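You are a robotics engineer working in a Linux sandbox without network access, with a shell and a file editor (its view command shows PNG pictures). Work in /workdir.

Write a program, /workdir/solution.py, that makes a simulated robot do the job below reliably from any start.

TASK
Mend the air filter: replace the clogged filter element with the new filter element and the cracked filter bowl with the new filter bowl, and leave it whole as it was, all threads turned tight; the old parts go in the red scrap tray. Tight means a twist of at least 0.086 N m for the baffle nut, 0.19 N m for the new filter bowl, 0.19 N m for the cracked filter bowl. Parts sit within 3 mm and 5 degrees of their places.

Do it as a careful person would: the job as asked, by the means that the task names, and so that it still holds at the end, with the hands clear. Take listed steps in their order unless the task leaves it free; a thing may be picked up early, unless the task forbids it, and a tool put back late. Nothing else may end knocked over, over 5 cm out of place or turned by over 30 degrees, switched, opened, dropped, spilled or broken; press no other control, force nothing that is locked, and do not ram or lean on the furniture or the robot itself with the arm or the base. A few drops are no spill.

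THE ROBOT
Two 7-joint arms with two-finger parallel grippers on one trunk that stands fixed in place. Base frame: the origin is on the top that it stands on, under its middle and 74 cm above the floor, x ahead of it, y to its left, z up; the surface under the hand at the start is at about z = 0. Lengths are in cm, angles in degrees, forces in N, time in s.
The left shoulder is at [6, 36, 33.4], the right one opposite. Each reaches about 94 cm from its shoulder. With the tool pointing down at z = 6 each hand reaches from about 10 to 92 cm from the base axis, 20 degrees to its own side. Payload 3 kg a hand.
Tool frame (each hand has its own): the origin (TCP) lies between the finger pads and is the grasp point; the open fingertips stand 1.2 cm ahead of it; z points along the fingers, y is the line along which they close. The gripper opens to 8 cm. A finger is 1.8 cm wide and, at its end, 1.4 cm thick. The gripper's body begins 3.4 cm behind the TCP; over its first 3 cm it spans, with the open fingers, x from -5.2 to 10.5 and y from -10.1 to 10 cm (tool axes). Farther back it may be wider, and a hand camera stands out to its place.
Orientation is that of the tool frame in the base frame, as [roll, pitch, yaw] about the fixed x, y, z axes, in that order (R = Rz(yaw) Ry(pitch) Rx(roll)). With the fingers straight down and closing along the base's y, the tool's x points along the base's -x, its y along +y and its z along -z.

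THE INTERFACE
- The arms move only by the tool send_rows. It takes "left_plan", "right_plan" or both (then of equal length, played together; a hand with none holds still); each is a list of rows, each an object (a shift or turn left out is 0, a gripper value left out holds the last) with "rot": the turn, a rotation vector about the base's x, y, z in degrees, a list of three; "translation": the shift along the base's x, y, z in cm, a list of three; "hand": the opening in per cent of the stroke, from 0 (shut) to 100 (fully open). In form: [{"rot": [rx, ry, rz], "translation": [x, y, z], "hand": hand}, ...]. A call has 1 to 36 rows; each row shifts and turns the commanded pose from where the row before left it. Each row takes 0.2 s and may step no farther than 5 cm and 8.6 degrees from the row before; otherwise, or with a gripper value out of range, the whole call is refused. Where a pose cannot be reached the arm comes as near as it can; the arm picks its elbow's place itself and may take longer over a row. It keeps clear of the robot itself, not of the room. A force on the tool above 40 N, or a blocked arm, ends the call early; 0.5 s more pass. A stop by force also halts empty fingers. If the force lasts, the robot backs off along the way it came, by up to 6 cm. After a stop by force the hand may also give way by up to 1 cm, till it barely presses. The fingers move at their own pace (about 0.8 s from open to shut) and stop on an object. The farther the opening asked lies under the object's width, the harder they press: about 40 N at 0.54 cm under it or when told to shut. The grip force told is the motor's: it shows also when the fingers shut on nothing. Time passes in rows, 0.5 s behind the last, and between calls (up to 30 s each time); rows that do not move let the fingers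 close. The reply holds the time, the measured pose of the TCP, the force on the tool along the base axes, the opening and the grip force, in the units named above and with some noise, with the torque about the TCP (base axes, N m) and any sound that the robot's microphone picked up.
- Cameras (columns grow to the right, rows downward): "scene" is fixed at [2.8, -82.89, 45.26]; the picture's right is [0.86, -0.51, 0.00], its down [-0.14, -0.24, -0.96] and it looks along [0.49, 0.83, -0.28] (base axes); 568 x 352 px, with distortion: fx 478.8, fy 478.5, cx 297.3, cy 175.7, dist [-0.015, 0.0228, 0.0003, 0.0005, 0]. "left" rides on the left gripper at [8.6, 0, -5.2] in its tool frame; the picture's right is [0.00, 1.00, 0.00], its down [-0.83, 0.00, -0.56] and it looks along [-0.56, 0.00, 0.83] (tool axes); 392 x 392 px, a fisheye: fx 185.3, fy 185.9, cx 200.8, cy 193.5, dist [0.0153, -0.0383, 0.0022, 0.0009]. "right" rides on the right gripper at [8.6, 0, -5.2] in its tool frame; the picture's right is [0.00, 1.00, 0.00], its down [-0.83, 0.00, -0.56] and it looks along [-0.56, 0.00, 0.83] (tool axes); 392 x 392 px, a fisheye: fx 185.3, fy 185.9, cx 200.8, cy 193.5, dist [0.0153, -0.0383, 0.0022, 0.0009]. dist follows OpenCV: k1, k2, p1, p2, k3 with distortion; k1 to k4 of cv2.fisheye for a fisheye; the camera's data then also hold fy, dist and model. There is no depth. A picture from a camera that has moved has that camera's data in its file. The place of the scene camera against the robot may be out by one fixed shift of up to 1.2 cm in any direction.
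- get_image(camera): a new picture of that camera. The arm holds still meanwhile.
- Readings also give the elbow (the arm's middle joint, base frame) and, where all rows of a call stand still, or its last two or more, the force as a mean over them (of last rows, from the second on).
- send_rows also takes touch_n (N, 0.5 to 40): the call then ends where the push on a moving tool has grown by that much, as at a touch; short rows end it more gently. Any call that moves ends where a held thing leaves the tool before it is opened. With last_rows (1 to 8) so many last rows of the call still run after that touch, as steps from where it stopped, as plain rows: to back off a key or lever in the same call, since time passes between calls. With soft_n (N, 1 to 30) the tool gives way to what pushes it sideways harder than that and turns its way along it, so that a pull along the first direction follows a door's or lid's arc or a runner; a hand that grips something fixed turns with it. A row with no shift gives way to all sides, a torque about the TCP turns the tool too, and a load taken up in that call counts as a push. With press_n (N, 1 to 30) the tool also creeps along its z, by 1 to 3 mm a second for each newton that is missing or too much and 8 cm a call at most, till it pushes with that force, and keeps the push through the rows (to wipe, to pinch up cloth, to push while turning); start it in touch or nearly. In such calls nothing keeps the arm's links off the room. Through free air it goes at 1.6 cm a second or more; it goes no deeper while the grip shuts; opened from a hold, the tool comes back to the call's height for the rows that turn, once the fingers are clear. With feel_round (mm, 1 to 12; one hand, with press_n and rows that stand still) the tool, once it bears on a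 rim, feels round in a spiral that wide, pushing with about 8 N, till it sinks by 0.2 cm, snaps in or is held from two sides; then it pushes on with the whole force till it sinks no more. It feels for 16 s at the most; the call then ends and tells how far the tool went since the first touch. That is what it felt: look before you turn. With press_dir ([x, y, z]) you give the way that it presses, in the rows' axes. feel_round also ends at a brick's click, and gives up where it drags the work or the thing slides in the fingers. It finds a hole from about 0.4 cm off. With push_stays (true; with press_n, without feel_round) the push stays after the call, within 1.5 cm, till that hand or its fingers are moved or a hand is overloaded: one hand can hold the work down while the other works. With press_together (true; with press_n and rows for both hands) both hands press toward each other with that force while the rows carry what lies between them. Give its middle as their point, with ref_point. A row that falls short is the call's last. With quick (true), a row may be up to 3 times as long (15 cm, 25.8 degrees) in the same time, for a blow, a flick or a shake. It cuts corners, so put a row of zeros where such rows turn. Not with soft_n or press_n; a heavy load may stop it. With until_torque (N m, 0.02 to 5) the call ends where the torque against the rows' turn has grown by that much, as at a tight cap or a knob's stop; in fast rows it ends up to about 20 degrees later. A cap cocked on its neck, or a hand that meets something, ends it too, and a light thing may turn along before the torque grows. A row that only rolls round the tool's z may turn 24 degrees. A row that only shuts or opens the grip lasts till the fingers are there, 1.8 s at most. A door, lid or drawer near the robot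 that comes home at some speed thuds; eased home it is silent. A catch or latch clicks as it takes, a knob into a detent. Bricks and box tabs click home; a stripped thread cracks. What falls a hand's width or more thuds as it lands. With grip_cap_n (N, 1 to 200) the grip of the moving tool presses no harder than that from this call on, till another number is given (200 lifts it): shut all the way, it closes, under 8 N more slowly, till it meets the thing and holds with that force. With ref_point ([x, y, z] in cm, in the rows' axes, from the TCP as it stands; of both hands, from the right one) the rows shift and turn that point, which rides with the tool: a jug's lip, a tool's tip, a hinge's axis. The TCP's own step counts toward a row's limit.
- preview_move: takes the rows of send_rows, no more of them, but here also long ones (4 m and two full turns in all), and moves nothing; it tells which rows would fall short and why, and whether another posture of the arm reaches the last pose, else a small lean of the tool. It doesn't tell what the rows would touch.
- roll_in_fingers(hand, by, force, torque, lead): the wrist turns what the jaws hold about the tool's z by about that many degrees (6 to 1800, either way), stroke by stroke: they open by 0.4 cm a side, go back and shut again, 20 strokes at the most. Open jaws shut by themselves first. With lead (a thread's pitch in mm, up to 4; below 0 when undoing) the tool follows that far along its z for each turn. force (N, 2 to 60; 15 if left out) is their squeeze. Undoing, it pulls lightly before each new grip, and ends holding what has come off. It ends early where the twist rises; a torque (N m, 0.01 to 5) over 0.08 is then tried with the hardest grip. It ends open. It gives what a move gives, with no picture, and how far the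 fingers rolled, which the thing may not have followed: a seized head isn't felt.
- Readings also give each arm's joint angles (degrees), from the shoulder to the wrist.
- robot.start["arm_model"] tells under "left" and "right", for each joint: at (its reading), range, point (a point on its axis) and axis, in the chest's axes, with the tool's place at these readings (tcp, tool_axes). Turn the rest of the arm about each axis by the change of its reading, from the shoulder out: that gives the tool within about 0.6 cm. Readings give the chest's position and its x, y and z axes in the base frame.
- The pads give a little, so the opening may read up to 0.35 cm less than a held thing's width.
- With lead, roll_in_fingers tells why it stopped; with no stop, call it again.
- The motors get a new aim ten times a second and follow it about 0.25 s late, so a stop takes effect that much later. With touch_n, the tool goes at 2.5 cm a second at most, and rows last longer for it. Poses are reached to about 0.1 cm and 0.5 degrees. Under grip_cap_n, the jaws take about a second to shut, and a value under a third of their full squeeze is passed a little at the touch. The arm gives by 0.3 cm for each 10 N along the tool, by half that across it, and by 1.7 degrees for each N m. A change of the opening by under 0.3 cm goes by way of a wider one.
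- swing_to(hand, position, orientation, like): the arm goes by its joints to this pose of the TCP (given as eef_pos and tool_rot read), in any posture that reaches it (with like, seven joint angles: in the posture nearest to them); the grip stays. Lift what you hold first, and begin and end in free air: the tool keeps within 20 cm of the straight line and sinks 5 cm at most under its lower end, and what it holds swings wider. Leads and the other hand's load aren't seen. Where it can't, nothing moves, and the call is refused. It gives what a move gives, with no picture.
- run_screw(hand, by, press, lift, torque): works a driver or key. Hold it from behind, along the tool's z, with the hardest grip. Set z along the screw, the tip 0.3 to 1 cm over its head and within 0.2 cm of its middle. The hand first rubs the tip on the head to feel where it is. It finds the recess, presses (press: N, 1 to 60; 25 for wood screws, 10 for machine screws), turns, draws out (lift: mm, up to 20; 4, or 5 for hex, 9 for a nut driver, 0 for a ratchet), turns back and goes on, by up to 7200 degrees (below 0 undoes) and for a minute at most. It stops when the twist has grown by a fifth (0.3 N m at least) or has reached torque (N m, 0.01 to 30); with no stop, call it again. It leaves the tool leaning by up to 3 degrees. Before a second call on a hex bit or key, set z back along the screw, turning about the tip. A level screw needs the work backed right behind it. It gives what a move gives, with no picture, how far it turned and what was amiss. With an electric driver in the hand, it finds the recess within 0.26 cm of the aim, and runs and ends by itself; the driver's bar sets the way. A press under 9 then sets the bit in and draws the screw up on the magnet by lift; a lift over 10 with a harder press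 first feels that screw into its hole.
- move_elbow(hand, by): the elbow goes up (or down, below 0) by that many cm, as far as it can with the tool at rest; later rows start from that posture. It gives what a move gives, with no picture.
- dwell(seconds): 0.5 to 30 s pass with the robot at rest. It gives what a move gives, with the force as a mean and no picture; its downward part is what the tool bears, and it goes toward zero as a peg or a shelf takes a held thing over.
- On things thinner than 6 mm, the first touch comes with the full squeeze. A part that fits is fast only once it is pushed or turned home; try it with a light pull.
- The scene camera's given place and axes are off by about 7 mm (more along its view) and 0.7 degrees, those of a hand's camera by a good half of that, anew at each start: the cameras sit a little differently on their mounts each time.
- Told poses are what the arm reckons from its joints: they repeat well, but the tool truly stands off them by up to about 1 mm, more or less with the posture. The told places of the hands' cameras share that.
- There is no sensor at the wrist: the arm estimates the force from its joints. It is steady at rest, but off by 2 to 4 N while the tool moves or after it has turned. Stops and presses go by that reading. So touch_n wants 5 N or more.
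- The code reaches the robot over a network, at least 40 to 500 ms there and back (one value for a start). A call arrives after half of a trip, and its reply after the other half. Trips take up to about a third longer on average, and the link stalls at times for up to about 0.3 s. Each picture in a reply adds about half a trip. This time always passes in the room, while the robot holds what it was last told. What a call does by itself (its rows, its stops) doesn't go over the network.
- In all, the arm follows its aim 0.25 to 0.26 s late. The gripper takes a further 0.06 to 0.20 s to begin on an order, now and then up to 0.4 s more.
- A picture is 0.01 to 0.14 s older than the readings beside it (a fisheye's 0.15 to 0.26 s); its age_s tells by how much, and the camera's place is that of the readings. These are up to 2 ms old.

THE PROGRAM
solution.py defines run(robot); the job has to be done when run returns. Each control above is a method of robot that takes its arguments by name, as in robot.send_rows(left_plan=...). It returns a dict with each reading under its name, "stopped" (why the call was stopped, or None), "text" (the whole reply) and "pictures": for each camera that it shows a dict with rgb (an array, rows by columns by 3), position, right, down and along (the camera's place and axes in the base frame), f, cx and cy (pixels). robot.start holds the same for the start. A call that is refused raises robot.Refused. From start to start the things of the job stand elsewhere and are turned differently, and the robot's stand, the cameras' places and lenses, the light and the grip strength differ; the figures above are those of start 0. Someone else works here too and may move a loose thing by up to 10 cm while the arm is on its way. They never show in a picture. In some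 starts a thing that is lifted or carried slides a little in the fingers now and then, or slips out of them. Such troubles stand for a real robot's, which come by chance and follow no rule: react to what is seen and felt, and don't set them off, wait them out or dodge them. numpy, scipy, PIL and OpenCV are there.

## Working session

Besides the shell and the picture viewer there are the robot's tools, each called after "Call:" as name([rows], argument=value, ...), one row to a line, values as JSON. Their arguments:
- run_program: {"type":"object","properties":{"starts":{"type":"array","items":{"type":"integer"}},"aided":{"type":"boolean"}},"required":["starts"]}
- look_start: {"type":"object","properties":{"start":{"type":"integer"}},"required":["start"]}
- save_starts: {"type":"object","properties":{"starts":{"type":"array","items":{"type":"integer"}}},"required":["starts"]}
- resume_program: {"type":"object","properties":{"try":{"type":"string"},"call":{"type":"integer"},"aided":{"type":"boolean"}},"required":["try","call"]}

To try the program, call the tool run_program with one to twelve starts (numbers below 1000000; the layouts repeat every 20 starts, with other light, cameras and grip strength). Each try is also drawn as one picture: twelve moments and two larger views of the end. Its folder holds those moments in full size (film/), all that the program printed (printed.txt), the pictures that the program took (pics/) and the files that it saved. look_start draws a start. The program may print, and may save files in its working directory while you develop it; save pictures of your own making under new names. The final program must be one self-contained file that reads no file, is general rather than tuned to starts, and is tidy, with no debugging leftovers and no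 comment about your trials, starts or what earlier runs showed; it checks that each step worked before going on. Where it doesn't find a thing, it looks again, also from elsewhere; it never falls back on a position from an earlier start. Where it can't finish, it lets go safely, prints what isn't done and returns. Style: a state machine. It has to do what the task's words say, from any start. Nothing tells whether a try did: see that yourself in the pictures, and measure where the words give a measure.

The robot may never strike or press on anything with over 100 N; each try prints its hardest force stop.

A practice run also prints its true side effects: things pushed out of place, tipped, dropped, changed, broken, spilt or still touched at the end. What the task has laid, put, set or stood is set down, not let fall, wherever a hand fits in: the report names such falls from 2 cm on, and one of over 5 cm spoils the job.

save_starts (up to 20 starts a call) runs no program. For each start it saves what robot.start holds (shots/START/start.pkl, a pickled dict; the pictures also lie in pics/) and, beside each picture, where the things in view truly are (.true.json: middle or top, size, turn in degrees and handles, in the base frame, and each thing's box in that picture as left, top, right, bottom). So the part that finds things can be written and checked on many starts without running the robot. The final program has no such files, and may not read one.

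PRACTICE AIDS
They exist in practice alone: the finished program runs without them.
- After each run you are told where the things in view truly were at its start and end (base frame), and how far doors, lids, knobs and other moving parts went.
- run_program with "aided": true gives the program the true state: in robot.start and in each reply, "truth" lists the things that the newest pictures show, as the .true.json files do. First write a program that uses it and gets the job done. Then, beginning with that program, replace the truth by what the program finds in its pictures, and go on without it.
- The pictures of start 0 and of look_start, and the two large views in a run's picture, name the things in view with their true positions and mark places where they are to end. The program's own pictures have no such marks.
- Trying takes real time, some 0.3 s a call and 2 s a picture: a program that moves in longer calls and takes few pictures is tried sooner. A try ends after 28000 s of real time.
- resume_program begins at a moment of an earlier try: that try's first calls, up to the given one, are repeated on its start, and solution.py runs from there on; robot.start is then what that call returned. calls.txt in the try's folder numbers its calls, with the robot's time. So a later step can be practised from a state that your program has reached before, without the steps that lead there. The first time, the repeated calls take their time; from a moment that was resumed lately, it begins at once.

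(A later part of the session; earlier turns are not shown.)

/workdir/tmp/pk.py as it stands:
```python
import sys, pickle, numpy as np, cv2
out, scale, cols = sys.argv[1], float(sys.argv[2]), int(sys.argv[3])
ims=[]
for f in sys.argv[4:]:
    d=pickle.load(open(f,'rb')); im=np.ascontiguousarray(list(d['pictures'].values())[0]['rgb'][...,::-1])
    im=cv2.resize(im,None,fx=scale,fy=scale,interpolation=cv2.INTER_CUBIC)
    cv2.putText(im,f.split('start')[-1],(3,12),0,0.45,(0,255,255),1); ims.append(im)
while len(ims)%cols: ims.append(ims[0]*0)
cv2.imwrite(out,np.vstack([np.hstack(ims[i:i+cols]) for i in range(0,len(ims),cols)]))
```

Call:
run_program(starts=[180,181,182,183,186,187,189,190,193,195,197,199], aided=true)

```text
start 180: the program ran to its end; ended at 665 s after 226 calls; force stops 0; side effects: none; picture: runs/026_start180/film.png
truly, at the start (base frame, cm): new filter element middle [50.5, 12.0, 1.6], turned 72.0 degrees; new filter bowl middle [23.9, -2.9, 4.3], turned 43.0 degrees; cracked filter bowl middle [32.0, 16.0, 13.3], turned -90.0 degrees; red scrap tray top [32.0, -15.0, 0.4], turned -90.0 degrees; leaflet middle [65.7, 12.3, 13.3], turned -88.0 degrees
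truly, at the end (base frame, cm): new filter element middle [32.0, 16.0, 12.0], turned 70.0 degrees; baffle nut middle [32.0, 16.0, 14.4], turned -140.0 degrees; new filter bowl middle [32.0, 16.0, 13.3], turned -134.0 degrees; clogged filter element middle [31.5, -13.1, 2.0], turned -90.0 degrees; cracked filter bowl middle [34.7, -18.6, 4.7], turned 1.0 degrees; red scrap tray top [32.0, -15.0, 0.4], turned -90.0 degrees; red scrap tray middle [32.0, -15.0, 1.3], turned -90.0 degrees
^cb ^bn #DROP baffle nut 7 17
  71  189.6 r n17 [50.05, -20.02, 5.68] yaw 90 tilt 0 F [1.0, 0.2, 1.5] Tz 0.14 w 0.0 0.0   {'heard': 'thud'}
Trouble: the baffle nut has left the fingers
search found lean0 [42.1 -4.6] (true 0 [42.1, -4.6, 0.8]) ^ce ^cb moved ^ne h-0.08 ^bn h0.01 ^nb h-0.04 The filter is mended.

start 181: the program ran to its end; ended at 545 s after 230 calls; force stops 0; side effects: none; picture: runs/026_start181/film.png
truly, at the start (base frame, cm): new filter element middle [27.2, 5.0, 1.6], turned 61.0 degrees; new filter bowl middle [36.5, 12.4, 4.3], turned -98.0 degrees; cracked filter bowl middle [27.0, 21.0, 13.3], turned -90.0 degrees; red scrap tray top [27.0, -10.0, 0.4], turned -90.0 degrees; leaflet middle [54.0, 30.8, 13.3], turned -80.0 degrees
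truly, at the end (base frame, cm): new filter element middle [27.0, 21.0, 12.0], turned 151.0 degrees; baffle nut middle [27.0, 21.0, 14.4], turned 99.0 degrees; new filter bowl middle [27.0, 21.0, 13.3], turned 160.0 degrees; clogged filter element middle [27.6, -7.9, 2.0], turned -90.0 degrees; cracked filter bowl middle [29.6, -13.9, 4.7], turned 2.0 degrees; red scrap tray top [27.0, -10.0, 0.4], turned -90.0 degrees; red scrap tray middle [27.0, -10.0, 1.3], turned -90.0 degrees
^cb ^bn ^ce ^cb ^ne h-0.06 ^bn #DROP baffle nut 4 14
 148  301.9 r n14 [27.08, 21.04, 18.48] yaw 180 tilt 0 F [3.5, -1.4, 0.1] Tz -0.05 w 0.0 7.6   {'heard': 'thud'}
Trouble: the baffle nut has left the fingers
search found lean0 [41.4 -9.5] (true 0 [41.4, -9.5, 0.8]) ^bn h-0.04 ^nb h-0.04 The filter is mended.

start 182: the program ran to its end; ended at 582 s after 237 calls; force stops 0; side effects: none; picture: runs/026_start182/film.png
truly, at the start (base frame, cm): new filter element middle [26.3, 0.2, 1.6], turned 36.0 degrees; new filter bowl middle [17.1, -0.6, 4.3], turned -5.0 degrees; cracked filter bowl middle [32.0, 11.0, 13.3], turned -90.0 degrees; red scrap tray top [32.0, -20.0, 0.4], turned -90.0 degrees; leaflet middle [53.6, 13.9, 13.3], turned -75.0 degrees; red scrap tray middle [32.0, -20.0, 1.3], turned -90.0 degrees
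truly, at the end (base frame, cm): new filter element middle [32.0, 11.0, 12.0], turned 81.0 degrees; baffle nut middle [32.0, 11.0, 14.4], turned -167.0 degrees; new filter bowl middle [27.6, -15.4, 3.9], turned -106.0 degrees; clogged filter element middle [33.1, -18.0, 2.0], turned -90.0 degrees; cracked filter bowl middle [34.7, -21.8, 4.7], turned 1.0 degrees; red scrap tray top [32.0, -20.0, 0.4], turned -90.0 degrees; leaflet middle [53.6, 13.9, 13.3], turned -75.0 degrees; red scrap tray middle [32.0, -20.0, 1.3], turned -90.0 degrees
^cb ^bn ^ce ^cb ^ne h0.03 ^bn h0.00 moved Trouble: the new filter bowl is not where it was
search found lean0 [14.2 -9.7] (true 0 [14.2, -9.8, 4.3]) ^nb(-15) #DROP new filter bowl 5 13
Trouble: the new filter bowl has left the fingers
search found none (true 71 [27.6, -15.4, 3.9]) h? The new filter bowl is not to be seen.
give_up Not done: start thread (new filter bowl)
Not done: tighten (new filter bowl)
Not done: inspect (new filter bowl)

start 183: the program ran to its end; ended at 627 s after 224 calls; force stops 0; side effects: none; picture: runs/026_start183/film.png
truly, at the start (base frame, cm): new filter element middle [11.5, 2.6, 1.6], turned -126.0 degrees; new filter bowl middle [37.6, 7.8, 4.3], turned 154.0 degrees; cracked filter bowl middle [27.0, 11.0, 13.3], turned -90.0 degrees; red scrap tray top [38.6, -12.3, 0.4], turned 100.0 degrees; leaflet middle [57.2, 22.7, 13.3], turned -86.0 degrees; red scrap tray middle [38.6, -12.3, 1.3], turned 100.0 degrees
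truly, at the end (base frame, cm): new filter element middle [27.0, 11.0, 12.0], turned -96.0 degrees; baffle nut middle [27.0, 11.0, 14.4], turned -66.0 degrees; new filter bowl middle [27.0, 11.0, 13.3], turned 22.0 degrees; clogged filter element middle [38.4, -10.4, 2.0], turned -90.0 degrees; cracked filter bowl middle [42.0, -15.2, 4.7], turned 1.0 degrees; red scrap tray top [38.6, -12.3, 0.4], turned 100.0 degrees; red scrap tray middle [38.6, -12.3, 1.3], turned 100.0 degrees
^cb ^bn ^ce ^cb ^ne h-0.10 ^bn h0.01 ^nb #DROP new filter bowl 1 9
Trouble: the new filter bowl has left the fingers
search found lean0 [37.8  8.1] (true 0 [37.9, 8.0, 4.3]) ^nb h0.02 The filter is mended.

start 186: the program ran to its end; ended at 540 s after 226 calls; force stops 0; side effects: none; picture: runs/026_start186/film.png
truly, at the start (base frame, cm): new filter element middle [27.7, 1.2, 1.6], turned 23.0 degrees; new filter bowl middle [40.8, 0.5, 4.3], turned 75.0 degrees; cracked filter bowl middle [32.0, 16.0, 13.3], turned -90.0 degrees; red scrap tray top [32.0, -15.0, 0.4], turned -90.0 degrees; leaflet middle [65.3, 11.6, 13.3], turned -85.0 degrees
truly, at the end (base frame, cm): new filter element middle [32.0, 16.0, 12.0], turned 67.0 degrees; baffle nut middle [32.0, 16.0, 14.4], turned 159.0 degrees; new filter bowl middle [32.0, 16.0, 13.3], turned -103.0 degrees; clogged filter element middle [31.8, -17.2, 2.0], turned -66.0 degrees; cracked filter bowl middle [29.2, -11.4, 4.7], turned 1.0 degrees; red scrap tray top [32.0, -15.0, 0.4], turned -90.0 degrees; red scrap tray middle [32.0, -15.0, 1.3], turned -90.0 degrees
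^cb ^bn ^ce #DROP clogged filter element 1 13
Trouble: the clogged filter element has left the fingers
search found lean0 [34.5 -2.1] (true 0 [34.5, -2.1, 1.6]) ^ce(-15) ^cb ^ne h-0.14 ^bn h-0.01 ^nb h0.05 The filter is mended.

start 187: the program ran to its end; ended at 559 s after 255 calls; force stops 0; side effects: none; picture: runs/026_start187/film.png
truly, at the start (base frame, cm): new filter element middle [23.9, 24.4, 1.6], turned 175.0 degrees; new filter bowl middle [30.6, 3.4, 4.3], turned -52.0 degrees; cracked filter bowl middle [32.0, 16.0, 13.3], turned -90.0 degrees; red scrap tray top [32.0, -15.0, 0.4], turned -90.0 degrees; leaflet middle [63.3, 7.6, 13.3], turned -91.0 degrees
truly, at the end (base frame, cm): new filter element middle [32.0, 16.0, 12.0], turned -81.0 degrees; baffle nut middle [32.0, 16.0, 14.4], turned 107.0 degrees; new filter bowl middle [32.0, 16.0, 13.3], turned -139.0 degrees; clogged filter element middle [31.8, -12.7, 2.0], turned -90.0 degrees; cracked filter bowl middle [34.6, -18.8, 4.7], turned 2.0 degrees; red scrap tray top [32.0, -15.0, 0.4], turned -90.0 degrees; red scrap tray middle [32.0, -15.0, 1.3], turned -90.0 degrees
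^cb ^bn ^ce ^cb ^ne h-0.04 ^bn #DROP baffle nut 3 15
 143  281.9 r n15 [32.15, 15.93, 18.65] yaw -180 tilt -0 F [0.4, 0.5, 0.7] Tz -0.29 w 0.0 20.3   {'heard': 'thud'}
Trouble: the baffle nut has left the fingers
search found lean0 [ 39.2 -24.1] (true 0 [39.1, -24.2, 0.8]) ^bn(15) ^bn h-0.11 ^nb h-0.04 The filter is mended.

start 189: the program ran to its end; ended at 752 s after 303 calls; force stops 0; side effects: none; picture: runs/026_start189/film.png
truly, at the start (base frame, cm): new filter element middle [11.6, 11.7, 1.6], turned -61.0 degrees; new filter bowl middle [34.8, 8.8, 4.3], turned -110.0 degrees; cracked filter bowl middle [22.0, 16.0, 13.3], turned -90.0 degrees; red scrap tray top [30.3, -9.7, 0.4], turned -16.0 degrees; leaflet middle [52.4, 13.7, 13.3], turned -87.0 degrees
truly, at the end (base frame, cm): new filter element middle [22.0, 16.0, 12.0], turned 8.0 degrees; baffle nut middle [22.0, 16.0, 14.4], turned 139.0 degrees; new filter bowl middle [22.0, 16.0, 13.3], turned 43.0 degrees; clogged filter element middle [29.5, -11.9, 2.0], turned -90.0 degrees; cracked filter bowl middle [34.1, -8.7, 4.7], turned 1.0 degrees; red scrap tray top [30.3, -9.7, 0.4], turned -16.0 degrees; red scrap tray middle [30.3, -9.7, 1.3], turned -16.0 degrees; leaflet middle [52.4, 13.7, 13.3], turned -87.0 degrees
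^cb ^bn ^ce ^cb ^ne  121  284.4 r n12 [14.48, 12.99, 19.09] yaw 36 tilt -0 F [-0.9, 0.2, -0.7] Tz -0.09 w 0.54 0.1  STOP stopped in row 7 (right hand): the held thing left the tool; the commanded pose is now the measured one {'heard': 'thud'}
Trouble: the new filter element has left the fingers
search found lean0 [11.  12.5] (true 0 [11.1, 12.4, 1.6]) ^ne h0.04 ^bn #DROP baffle nut 2 15
 166  367.8 r n15 [21.92, 15.99, 18.45] yaw 180 tilt 0 F [0.9, 1.2, -0.3] Tz 0.1 w 0.0 33.8   {'heard': 'thud'}
Trouble: the baffle nut has left the fingers
search found lean180 [ 35.  -31.8] (true 180 [34.9, -31.8, 0.8]) #OFF p032 baffle nut [-0.19  0.19  1.6 ]
^bn(25) #SLID p034 baffle nut [ 0.31 -0.03 -0.11] 110
search found lean114 [ 39.9 -28. ] (true 113 [40.0, -28.1, 1.3]) #OFF p038 baffle nut [-0.14  1.03  2.44]
^bn(25)  217  466.4 r n12 [39.97, -27.52, 11.54] yaw 90 tilt -28 F [-2.8, 0.7, -3.3] Tz 0.22 w 0.44 0.1  STOP stopped in row 9 (right hand): the held thing left the tool; the commanded pose is now the measured one 
Trouble: the baffle nut has left the fingers
search found lean0 [ 38.6 -38. ] (true 0 [38.6, -38.1, 0.8]) ^bn h0.01 ^nb h0.03 The filter is mended.

start 190: the program ran to its end; ended at 608 s after 239 calls; force stops 0; side effects: none; picture: runs/026_start190/film.png
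truly, at the start (base frame, cm): new filter element middle [29.4, 17.2, 1.6], turned -103.0 degrees; new filter bowl middle [50.8, -11.1, 4.3], turned -3.0 degrees; cracked filter bowl middle [32.0, 6.0, 13.3], turned -90.0 degrees; red scrap tray top [27.6, -17.8, 0.4], turned -104.0 degrees; leaflet middle [50.6, 17.5, 13.3], turned -93.0 degrees; red scrap tray middle [27.6, -17.8, 1.3], turned -104.0 degrees
truly, at the end (base frame, cm): new filter element middle [32.0, 6.0, 12.0], turned 32.0 degrees; baffle nut middle [32.0, 6.0, 14.4], turned -179.0 degrees; new filter bowl middle [32.0, 6.0, 13.3], turned -86.0 degrees; clogged filter element middle [30.4, -14.5, 2.0], turned -105.0 degrees; cracked filter bowl middle [28.7, -19.8, 4.7], turned -29.0 degrees; red scrap tray top [27.6, -17.8, 0.4], turned -104.0 degrees; red scrap tray middle [27.6, -17.8, 1.3], turned -104.0 degrees; leaflet middle [50.6, 17.5, 13.3], turned -93.0 degrees
^cb ^bn ^ce ^cb(-15) ^ne h-0.05 ^bn h-0.09 ^nb #DROP new filter bowl 4 17
 185  464.9 r n17 [31.93, 6.04, 23.15] yaw -180 tilt 0 F [0.7, -0.6, 0.7] Tz 0.16 w 0.03 0.0   {'heard': 'thud'}
Trouble: the new filter bowl has left the fingers
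search found lean0 [ 49.9 -10. ] (true 0 [49.8, -10.1, 4.3]) ^nb h0.02 The filter is mended.

start 193: the program ran to its end; ended at 600 s after 250 calls; force stops 0; side effects: none; picture: runs/026_start193/film.png
truly, at the start (base frame, cm): new filter element middle [16.6, 13.6, 1.6], turned 63.0 degrees; new filter bowl middle [36.2, 16.8, 4.3], turned -114.0 degrees; cracked filter bowl middle [27.0, 21.0, 13.3], turned -90.0 degrees; red scrap tray top [27.0, -10.0, 0.4], turned -90.0 degrees; leaflet middle [54.8, 29.4, 13.3], turned -101.0 degrees
truly, at the end (base frame, cm): new filter element middle [26.9, 21.0, 12.0], turned 169.0 degrees; baffle nut middle [27.0, 21.0, 14.4], turned 176.0 degrees; new filter bowl middle [27.0, 21.0, 13.3], turned 130.0 degrees; clogged filter element middle [27.4, -7.7, 2.0], turned -90.0 degrees; cracked filter bowl middle [29.6, -11.9, 4.7], turned 2.0 degrees; red scrap tray top [27.0, -10.0, 0.4], turned -90.0 degrees; red scrap tray middle [27.0, -10.0, 1.3], turned -90.0 degrees
^cb ^bn ^ce ^cb ^ne h-0.05 ^bn h-0.05 ^nb #DROP new filter bowl 1 11
 184  451.6 r n11 [26.93, 21.04, 23.12] yaw -180 tilt 0 F [-2.0, 0.0, -0.7] Tz -0.25 w 0.19 0.0   {'heard': 'thud'}
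Trouble: the new filter bowl has left the fingers
search found lean0 [36.2 17. ] (true 0 [36.1, 16.9, 4.3]) ^nb  208  486.9 r n11 [36.29, 16.89, 15.84] yaw 120 tilt 0 F [-0.4, -0.5, 0.2] Tz -0.04 w 0.93 0.1  STOP stopped in row 3 (right hand): the held thing left the tool; the commanded pose is now the measured one 
Trouble: the new filter bowl has left the fingers
search found lean0 [35.2 16.4] (true 0 [35.1, 16.5, 4.3]) ^nb h0.00 The filter is mended.

start 195: the program ran to its end; ended at 640 s after 257 calls; force stops 0; side effects: none; picture: runs/026_start195/film.png
truly, at the start (base frame, cm): new filter element middle [37.0, 2.8, 1.6], turned 5.0 degrees; new filter bowl middle [37.7, -4.5, 4.3], turned -104.0 degrees; cracked filter bowl middle [27.0, 6.0, 13.3], turned -90.0 degrees; red scrap tray top [32.2, -19.7, 0.4], turned 103.0 degrees; leaflet middle [58.1, 18.1, 13.3], turned -81.0 degrees; red scrap tray middle [32.2, -19.7, 1.3], turned 103.0 degrees
truly, at the end (base frame, cm): new filter element middle [27.0, 6.0, 12.0], turned 81.0 degrees; baffle nut middle [27.0, 6.0, 14.4], turned 180.0 degrees; new filter bowl middle [27.0, 6.0, 13.3], turned 79.0 degrees; clogged filter element middle [33.6, -19.1, 1.7], turned 105.0 degrees; cracked filter bowl middle [28.8, -16.7, 4.7], turned 18.0 degrees; red scrap tray top [32.2, -19.7, 0.4], turned 103.0 degrees; red scrap tray middle [32.2, -19.7, 1.3], turned 103.0 degrees; leaflet middle [58.1, 18.1, 13.3], turned -81.0 degrees
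^cb ^bn ^ce #DROP clogged filter element 6 13
  84  220.3 r n13 [33.61, -19.13, 6.77] yaw 30 tilt 0 F [-0.1, 0.6, 1.9] Tz -0.06 w 1.29 0.0   {'heard': 'thud'}
Trouble: the clogged filter element has left the fingers
search found lean90 [ 37.4 -35.2] (true 90 [37.3, -35.3, 1.3]) #OFF p014 clogged filter element [ 0.42 -1.37  1.8 ]
^ce #SLID p016 clogged filter element [0.19 0.   0.08] 90
search found lean90 [ 33.5 -19. ] (true 90 [33.6, -19.1, 1.7]) moved #OFF p020 clogged filter element [-1.67 -0.3   1.8 ]
#OFF p021 clogged filter element [-1.67 -0.3   1.8 ]
^cb(-15) #OFF p023 clogged filter element [-1.67 -0.3   1.8 ]
#OFF p024 clogged filter element [-1.67 -0.3   1.8 ]
#OFF p025 clogged filter element [-1.67 -0.3   1.8 ]
^ne(-45) #OFF p027 clogged filter element [-1.67 -0.3   1.8 ]
#OFF p028 clogged filter element [-1.67 -0.3   1.8 ]
#OFF p029 clogged filter element [-1.67 -0.3   1.8 ]
^ne h0.12 #OFF p032 clogged filter element [-1.67 -0.3   1.8 ]
^bn h0.14 #OFF p035 clogged filter element [-1.67 -0.3   1.8 ]
^nb h-0.01 The filter is mended.

start 197: the program ran to its end; ended at 570 s after 284 calls; force stops 0; side effects: none; picture: runs/026_start197/film.png
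truly, at the start (base frame, cm): new filter element middle [34.1, 19.0, 1.6], turned 99.0 degrees; new filter bowl middle [28.0, -6.7, 4.3], turned 22.0 degrees; cracked filter bowl middle [27.0, 11.0, 13.3], turned -90.0 degrees; red scrap tray top [27.0, -20.0, 0.4], turned -90.0 degrees; leaflet middle [50.8, 18.7, 13.3], turned -92.0 degrees; red scrap tray middle [27.0, -20.0, 1.3], turned -90.0 degrees
truly, at the end (base frame, cm): new filter element middle [27.0, 11.0, 12.0], turned 53.0 degrees; baffle nut middle [27.0, 11.0, 14.4], turned -1.0 degrees; new filter bowl middle [28.5, -1.9, 2.2], turned -8.0 degrees; clogged filter element middle [28.7, -15.6, 2.0], turned -90.0 degrees; cracked filter bowl middle [28.3, -21.9, 4.7], turned -44.0 degrees; red scrap tray top [27.0, -20.0, 0.4], turned -90.0 degrees; red scrap tray middle [27.0, -20.0, 1.3], turned -90.0 degrees; leaflet middle [50.8, 18.7, 13.3], turned -92.0 degrees
^cb ^bn ^ce ^cb(-15) ^ne h0.02 ^bn h0.00 ^nb #DROP new filter bowl 0 8
 184  423.5 r n8 [27.02, 11.08, 23.1] yaw 180 tilt 0 F [0.9, -0.1, -0.4] Tz -0.04 w 0.09 0.0   {'heard': 'thud'}
Trouble: the new filter bowl has left the fingers
search found lean90 [28.6 -1.8] (true 90 [28.5, -1.9, 2.2]) moved Trouble: the new filter bowl is not where it was
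search found lean90 [28.6 -1.9] (true 90 [28.5, -1.9, 2.2]) moved Trouble: the new filter bowl is not where it was
search found lean90 [28.6 -1.9] (true 90 [28.5, -1.9, 2.2]) moved Trouble: the new filter bowl is not where it was
search found lean90 [28.6 -1.9] (true 90 [28.5, -1.9, 2.2]) moved Trouble: the new filter bowl is not where it was
search found lean90 [28.6 -1.9] (true 90 [28.5, -1.9, 2.2]) moved Trouble: the new filter bowl is not where it was
search found lean90 [28.6 -1.9] (true 90 [28.5, -1.9, 2.2]) moved Trouble: the new filter bowl is not where it was
give_up Not done: start thread (new filter bowl)
Not done: tighten (new filter bowl)
Not done: inspect (new filter bowl)

start 199: the program ran to its end; ended at 576 s after 248 calls; force stops 0; side effects: none; picture: runs/026_start199/film.png
truly, at the start (base frame, cm): new filter element middle [8.7, 20.1, 1.6], turned 64.0 degrees; new filter bowl middle [34.1, 1.2, 4.3], turned 35.0 degrees; cracked filter bowl middle [22.0, 16.0, 13.3], turned -90.0 degrees; red scrap tray top [16.8, -1.8, 0.4], turned -109.0 degrees; leaflet middle [49.5, 19.7, 13.3], turned -92.0 degrees
truly, at the end (base frame, cm): new filter element middle [22.0, 16.0, 12.0], turned 64.0 degrees; baffle nut middle [22.0, 16.0, 14.4], turned -178.0 degrees; new filter bowl middle [33.7, 8.5, 2.2], turned -11.0 degrees; clogged filter element middle [17.6, -2.6, 2.0], turned -30.0 degrees; cracked filter bowl middle [15.8, 1.8, 4.7], turned 92.0 degrees; red scrap tray top [16.8, -1.8, 0.4], turned -109.0 degrees; leaflet middle [49.5, 19.7, 13.3], turned -92.0 degrees; red scrap tray middle [16.8, -1.8, 1.3], turned -109.0 degrees
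^cb ^bn ^ce ^cb moved ^ne h-0.01 ^bn h0.02 ^nb #DROP new filter bowl 4 21
 182  463.0 r n21 [22.07, 16.01, 23.2] yaw -180 tilt 0 F [-1.4, -3.1, -1.0] Tz -0.14 w 0.0 0.0   {'heard': 'thud'}
Trouble: the new filter bowl has left the fingers
search found none (true 90 [33.7, 8.5, 2.2]) found none (true 90 [33.7, 8.5, 2.2]) found none (true 90 [33.7, 8.5, 2.2]) found none (true 90 [33.7, 8.5, 2.2]) found none (true 90 [33.7, 8.5, 2.2]) h? The new filter bowl is not to be seen.
give_up Not done: start thread (new filter bowl)
Not done: tighten (new filter bowl)
Not done: inspect (new filter bowl)
```

```bash
cd /workdir && for s in 197 199 182; do echo $s; grep -A1 "PIC" runs/026_start$s/log.txt | grep -v "^--" | tail -n +1 | awk '/PIC/{p=$0; next} /find_lost|look True/{print p, $0}' | sed 's/  */ /g' | cut -c1-150 | head -12; done
```

```text
197
 187 PIC p025 search [28.5, -1.9, 2.2] tilt 90 z [-0.8, 5.3] -> find_lost 1 lean90 [28.4 -2. ] [0.13 0.99 0. ]
 194 PIC p027 close_views [28.5, -1.9, 2.2] tilt 90 z [-0.8, 5.3] -> find_lost 2 lean90 [28.6 -1.8] [0.13 0.99 0. ]
 198 PIC p028 look [28.5, -1.9, 2.2] tilt 90 z [-0.8, 5.3] -> look True 
 201 PIC p030 search [28.5, -1.9, 2.2] tilt 90 z [-0.8, 5.3] -> find_lost 1 none [0.13 0.99 0. ]
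 204 PIC p031 search [28.5, -1.9, 2.2] tilt 90 z [-0.8, 5.3] -> find_lost 1 lean90 [28.7 -2.3] [0.12 0.99 0. ]
 211 PIC p033 close_views [28.5, -1.9, 2.2] tilt 90 z [-0.8, 5.3] -> find_lost 2 lean90 [28.6 -1.9] [0.13 0.99 0. ]
 215 PIC p034 look [28.5, -1.9, 2.2] tilt 90 z [-0.8, 5.3] -> look True 
 218 PIC p036 search [28.5, -1.9, 2.2] tilt 90 z [-0.8, 5.3] -> find_lost 1 none [0.13 0.99 0. ]
 221 PIC p037 search [28.5, -1.9, 2.2] tilt 90 z [-0.8, 5.3] -> find_lost 1 lean90 [28.7 -2.2] [0.13 0.99 0. ]
 228 PIC p039 close_views [28.5, -1.9, 2.2] tilt 90 z [-0.8, 5.3] -> find_lost 2 lean90 [28.6 -1.9] [0.13 0.99 0. ]
 232 PIC p040 look [28.5, -1.9, 2.2] tilt 90 z [-0.8, 5.3] -> look True 
 235 PIC p042 search [28.5, -1.9, 2.2] tilt 90 z [-0.8, 5.3] -> find_lost 1 none [0.13 0.99 0. ]
199
 111 PIC p016 look [8.7, 20.1, 1.6] tilt 0 z [0.0, 3.2] -> look True [-0.09 0.08 0. ] 
 185 PIC p026 search [33.7, 8.5, 2.2] tilt 90 z [-0.8, 5.3] -> find_lost 1 lean90 [33.6 8.6] [0.17 0.98 0. ]
 192 PIC p028 close_views [33.7, 8.5, 2.2] tilt 90 z [-0.8, 5.3] -> find_lost 2 none [0.17 0.98 0. ]
 195 PIC p029 search [33.7, 8.5, 2.2] tilt 90 z [-0.8, 5.3] -> find_lost 1 none [0.17 0.98 0. ]
 198 PIC p030 search [33.7, 8.5, 2.2] tilt 90 z [-0.8, 5.3] -> find_lost 1 lean90 [33.8 8.4] [0.18 0.98 0. ]
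 205 PIC p032 close_views [33.7, 8.5, 2.2] tilt 90 z [-0.8, 5.3] -> find_lost 2 none [0.18 0.98 0. ]
 208 PIC p033 search [33.7, 8.5, 2.2] tilt 90 z [-0.8, 5.3] -> find_lost 1 lean90 [33.5 8.5] [0.18 0.98 0. ]
 215 PIC p035 close_views [33.7, 8.5, 2.2] tilt 90 z [-0.8, 5.3] -> find_lost 2 none [0.18 0.98 0. ]
 218 PIC p036 search [33.7, 8.5, 2.2] tilt 90 z [-0.8, 5.3] -> find_lost 1 none [0.18 0.98 0. ]
 221 PIC p037 search [33.7, 8.5, 2.2] tilt 90 z [-0.8, 5.3] -> find_lost 1 none [0.18 0.98 0. ]
 224 PIC p038 search [33.7, 8.5, 2.2] tilt 90 z [-0.8, 5.3] -> find_lost 1 lean90 [33.7 8.6] [0.17 0.99 0. ]
 231 PIC p040 close_views [33.7, 8.5, 2.2] tilt 90 z [-0.8, 5.3] -> find_lost 2 none [0.17 0.99 0. ]
182
 171 PIC p022 look [15.1, -7.0, 4.3] tilt 0 z [0.0, 8.6] -> look True 
 174 PIC p024 search [14.2, -9.8, 4.3] tilt 0 z [0.0, 8.6] -> find_lost 1 none [0. 0. 1.]
 177 PIC p025 search [14.2, -9.8, 4.3] tilt 0 z [0.0, 8.6] -> find_lost 1 none [0. 0. 1.]
 180 PIC p026 search [14.2, -9.8, 4.3] tilt 0 z [0.0, 8.6] -> find_lost 1 lean0 [14.6 -9.6] [0. 0. 1.]
 187 PIC p028 close_views [14.2, -9.8, 4.3] tilt 0 z [0.0, 8.6] -> find_lost 2 lean0 [14.2 -9.7] [0. 0. 1.]
 202 PIC p032 search [27.6, -15.4, 3.9] tilt 71 z [-0.1, 7.8] -> find_lost 1 none [0. 0. 1.]
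 205 PIC p033 search [27.6, -15.4, 3.9] tilt 71 z [-0.1, 7.8] -> find_lost 1 none [0. 0. 1.]
 208 PIC p034 search [27.6, -15.4, 3.9] tilt 71 z [-0.1, 7.8] -> find_lost 1 none [0. 0. 1.]
 211 PIC p035 search [27.6, -15.4, 3.9] tilt 71 z [-0.1, 7.8] -> find_lost 1 none [0. 0. 1.]
 214 PIC p036 search [27.6, -15.4, 3.9] tilt 71 z [-0.1, 7.8] -> find_lost 1 lean90 [ 27.4 -14.5] [-0.41 0.91 0. ]
 221 PIC p038 close_views [27.6, -15.4, 3.9] tilt 71 z [-0.1, 7.8] -> find_lost 2 none [-0.41 0.91 0. ]
 224 PIC p039 search [27.6, -15.4, 3.9] tilt 71 z [-0.1, 7.8] -> find_lost 1 none [-0.41 0.91 0. ]
```

```bash
cd /workdir && python3 tmp/pk.py tmp/a.png 1.0 4 runs/026_start197/p0{26,27,28,30}.pkl runs/026_start199/p0{26,27,28,29}.pkl runs/026_start182/p0{24,33,37,38}.pkl
```

```text
(no output)
```

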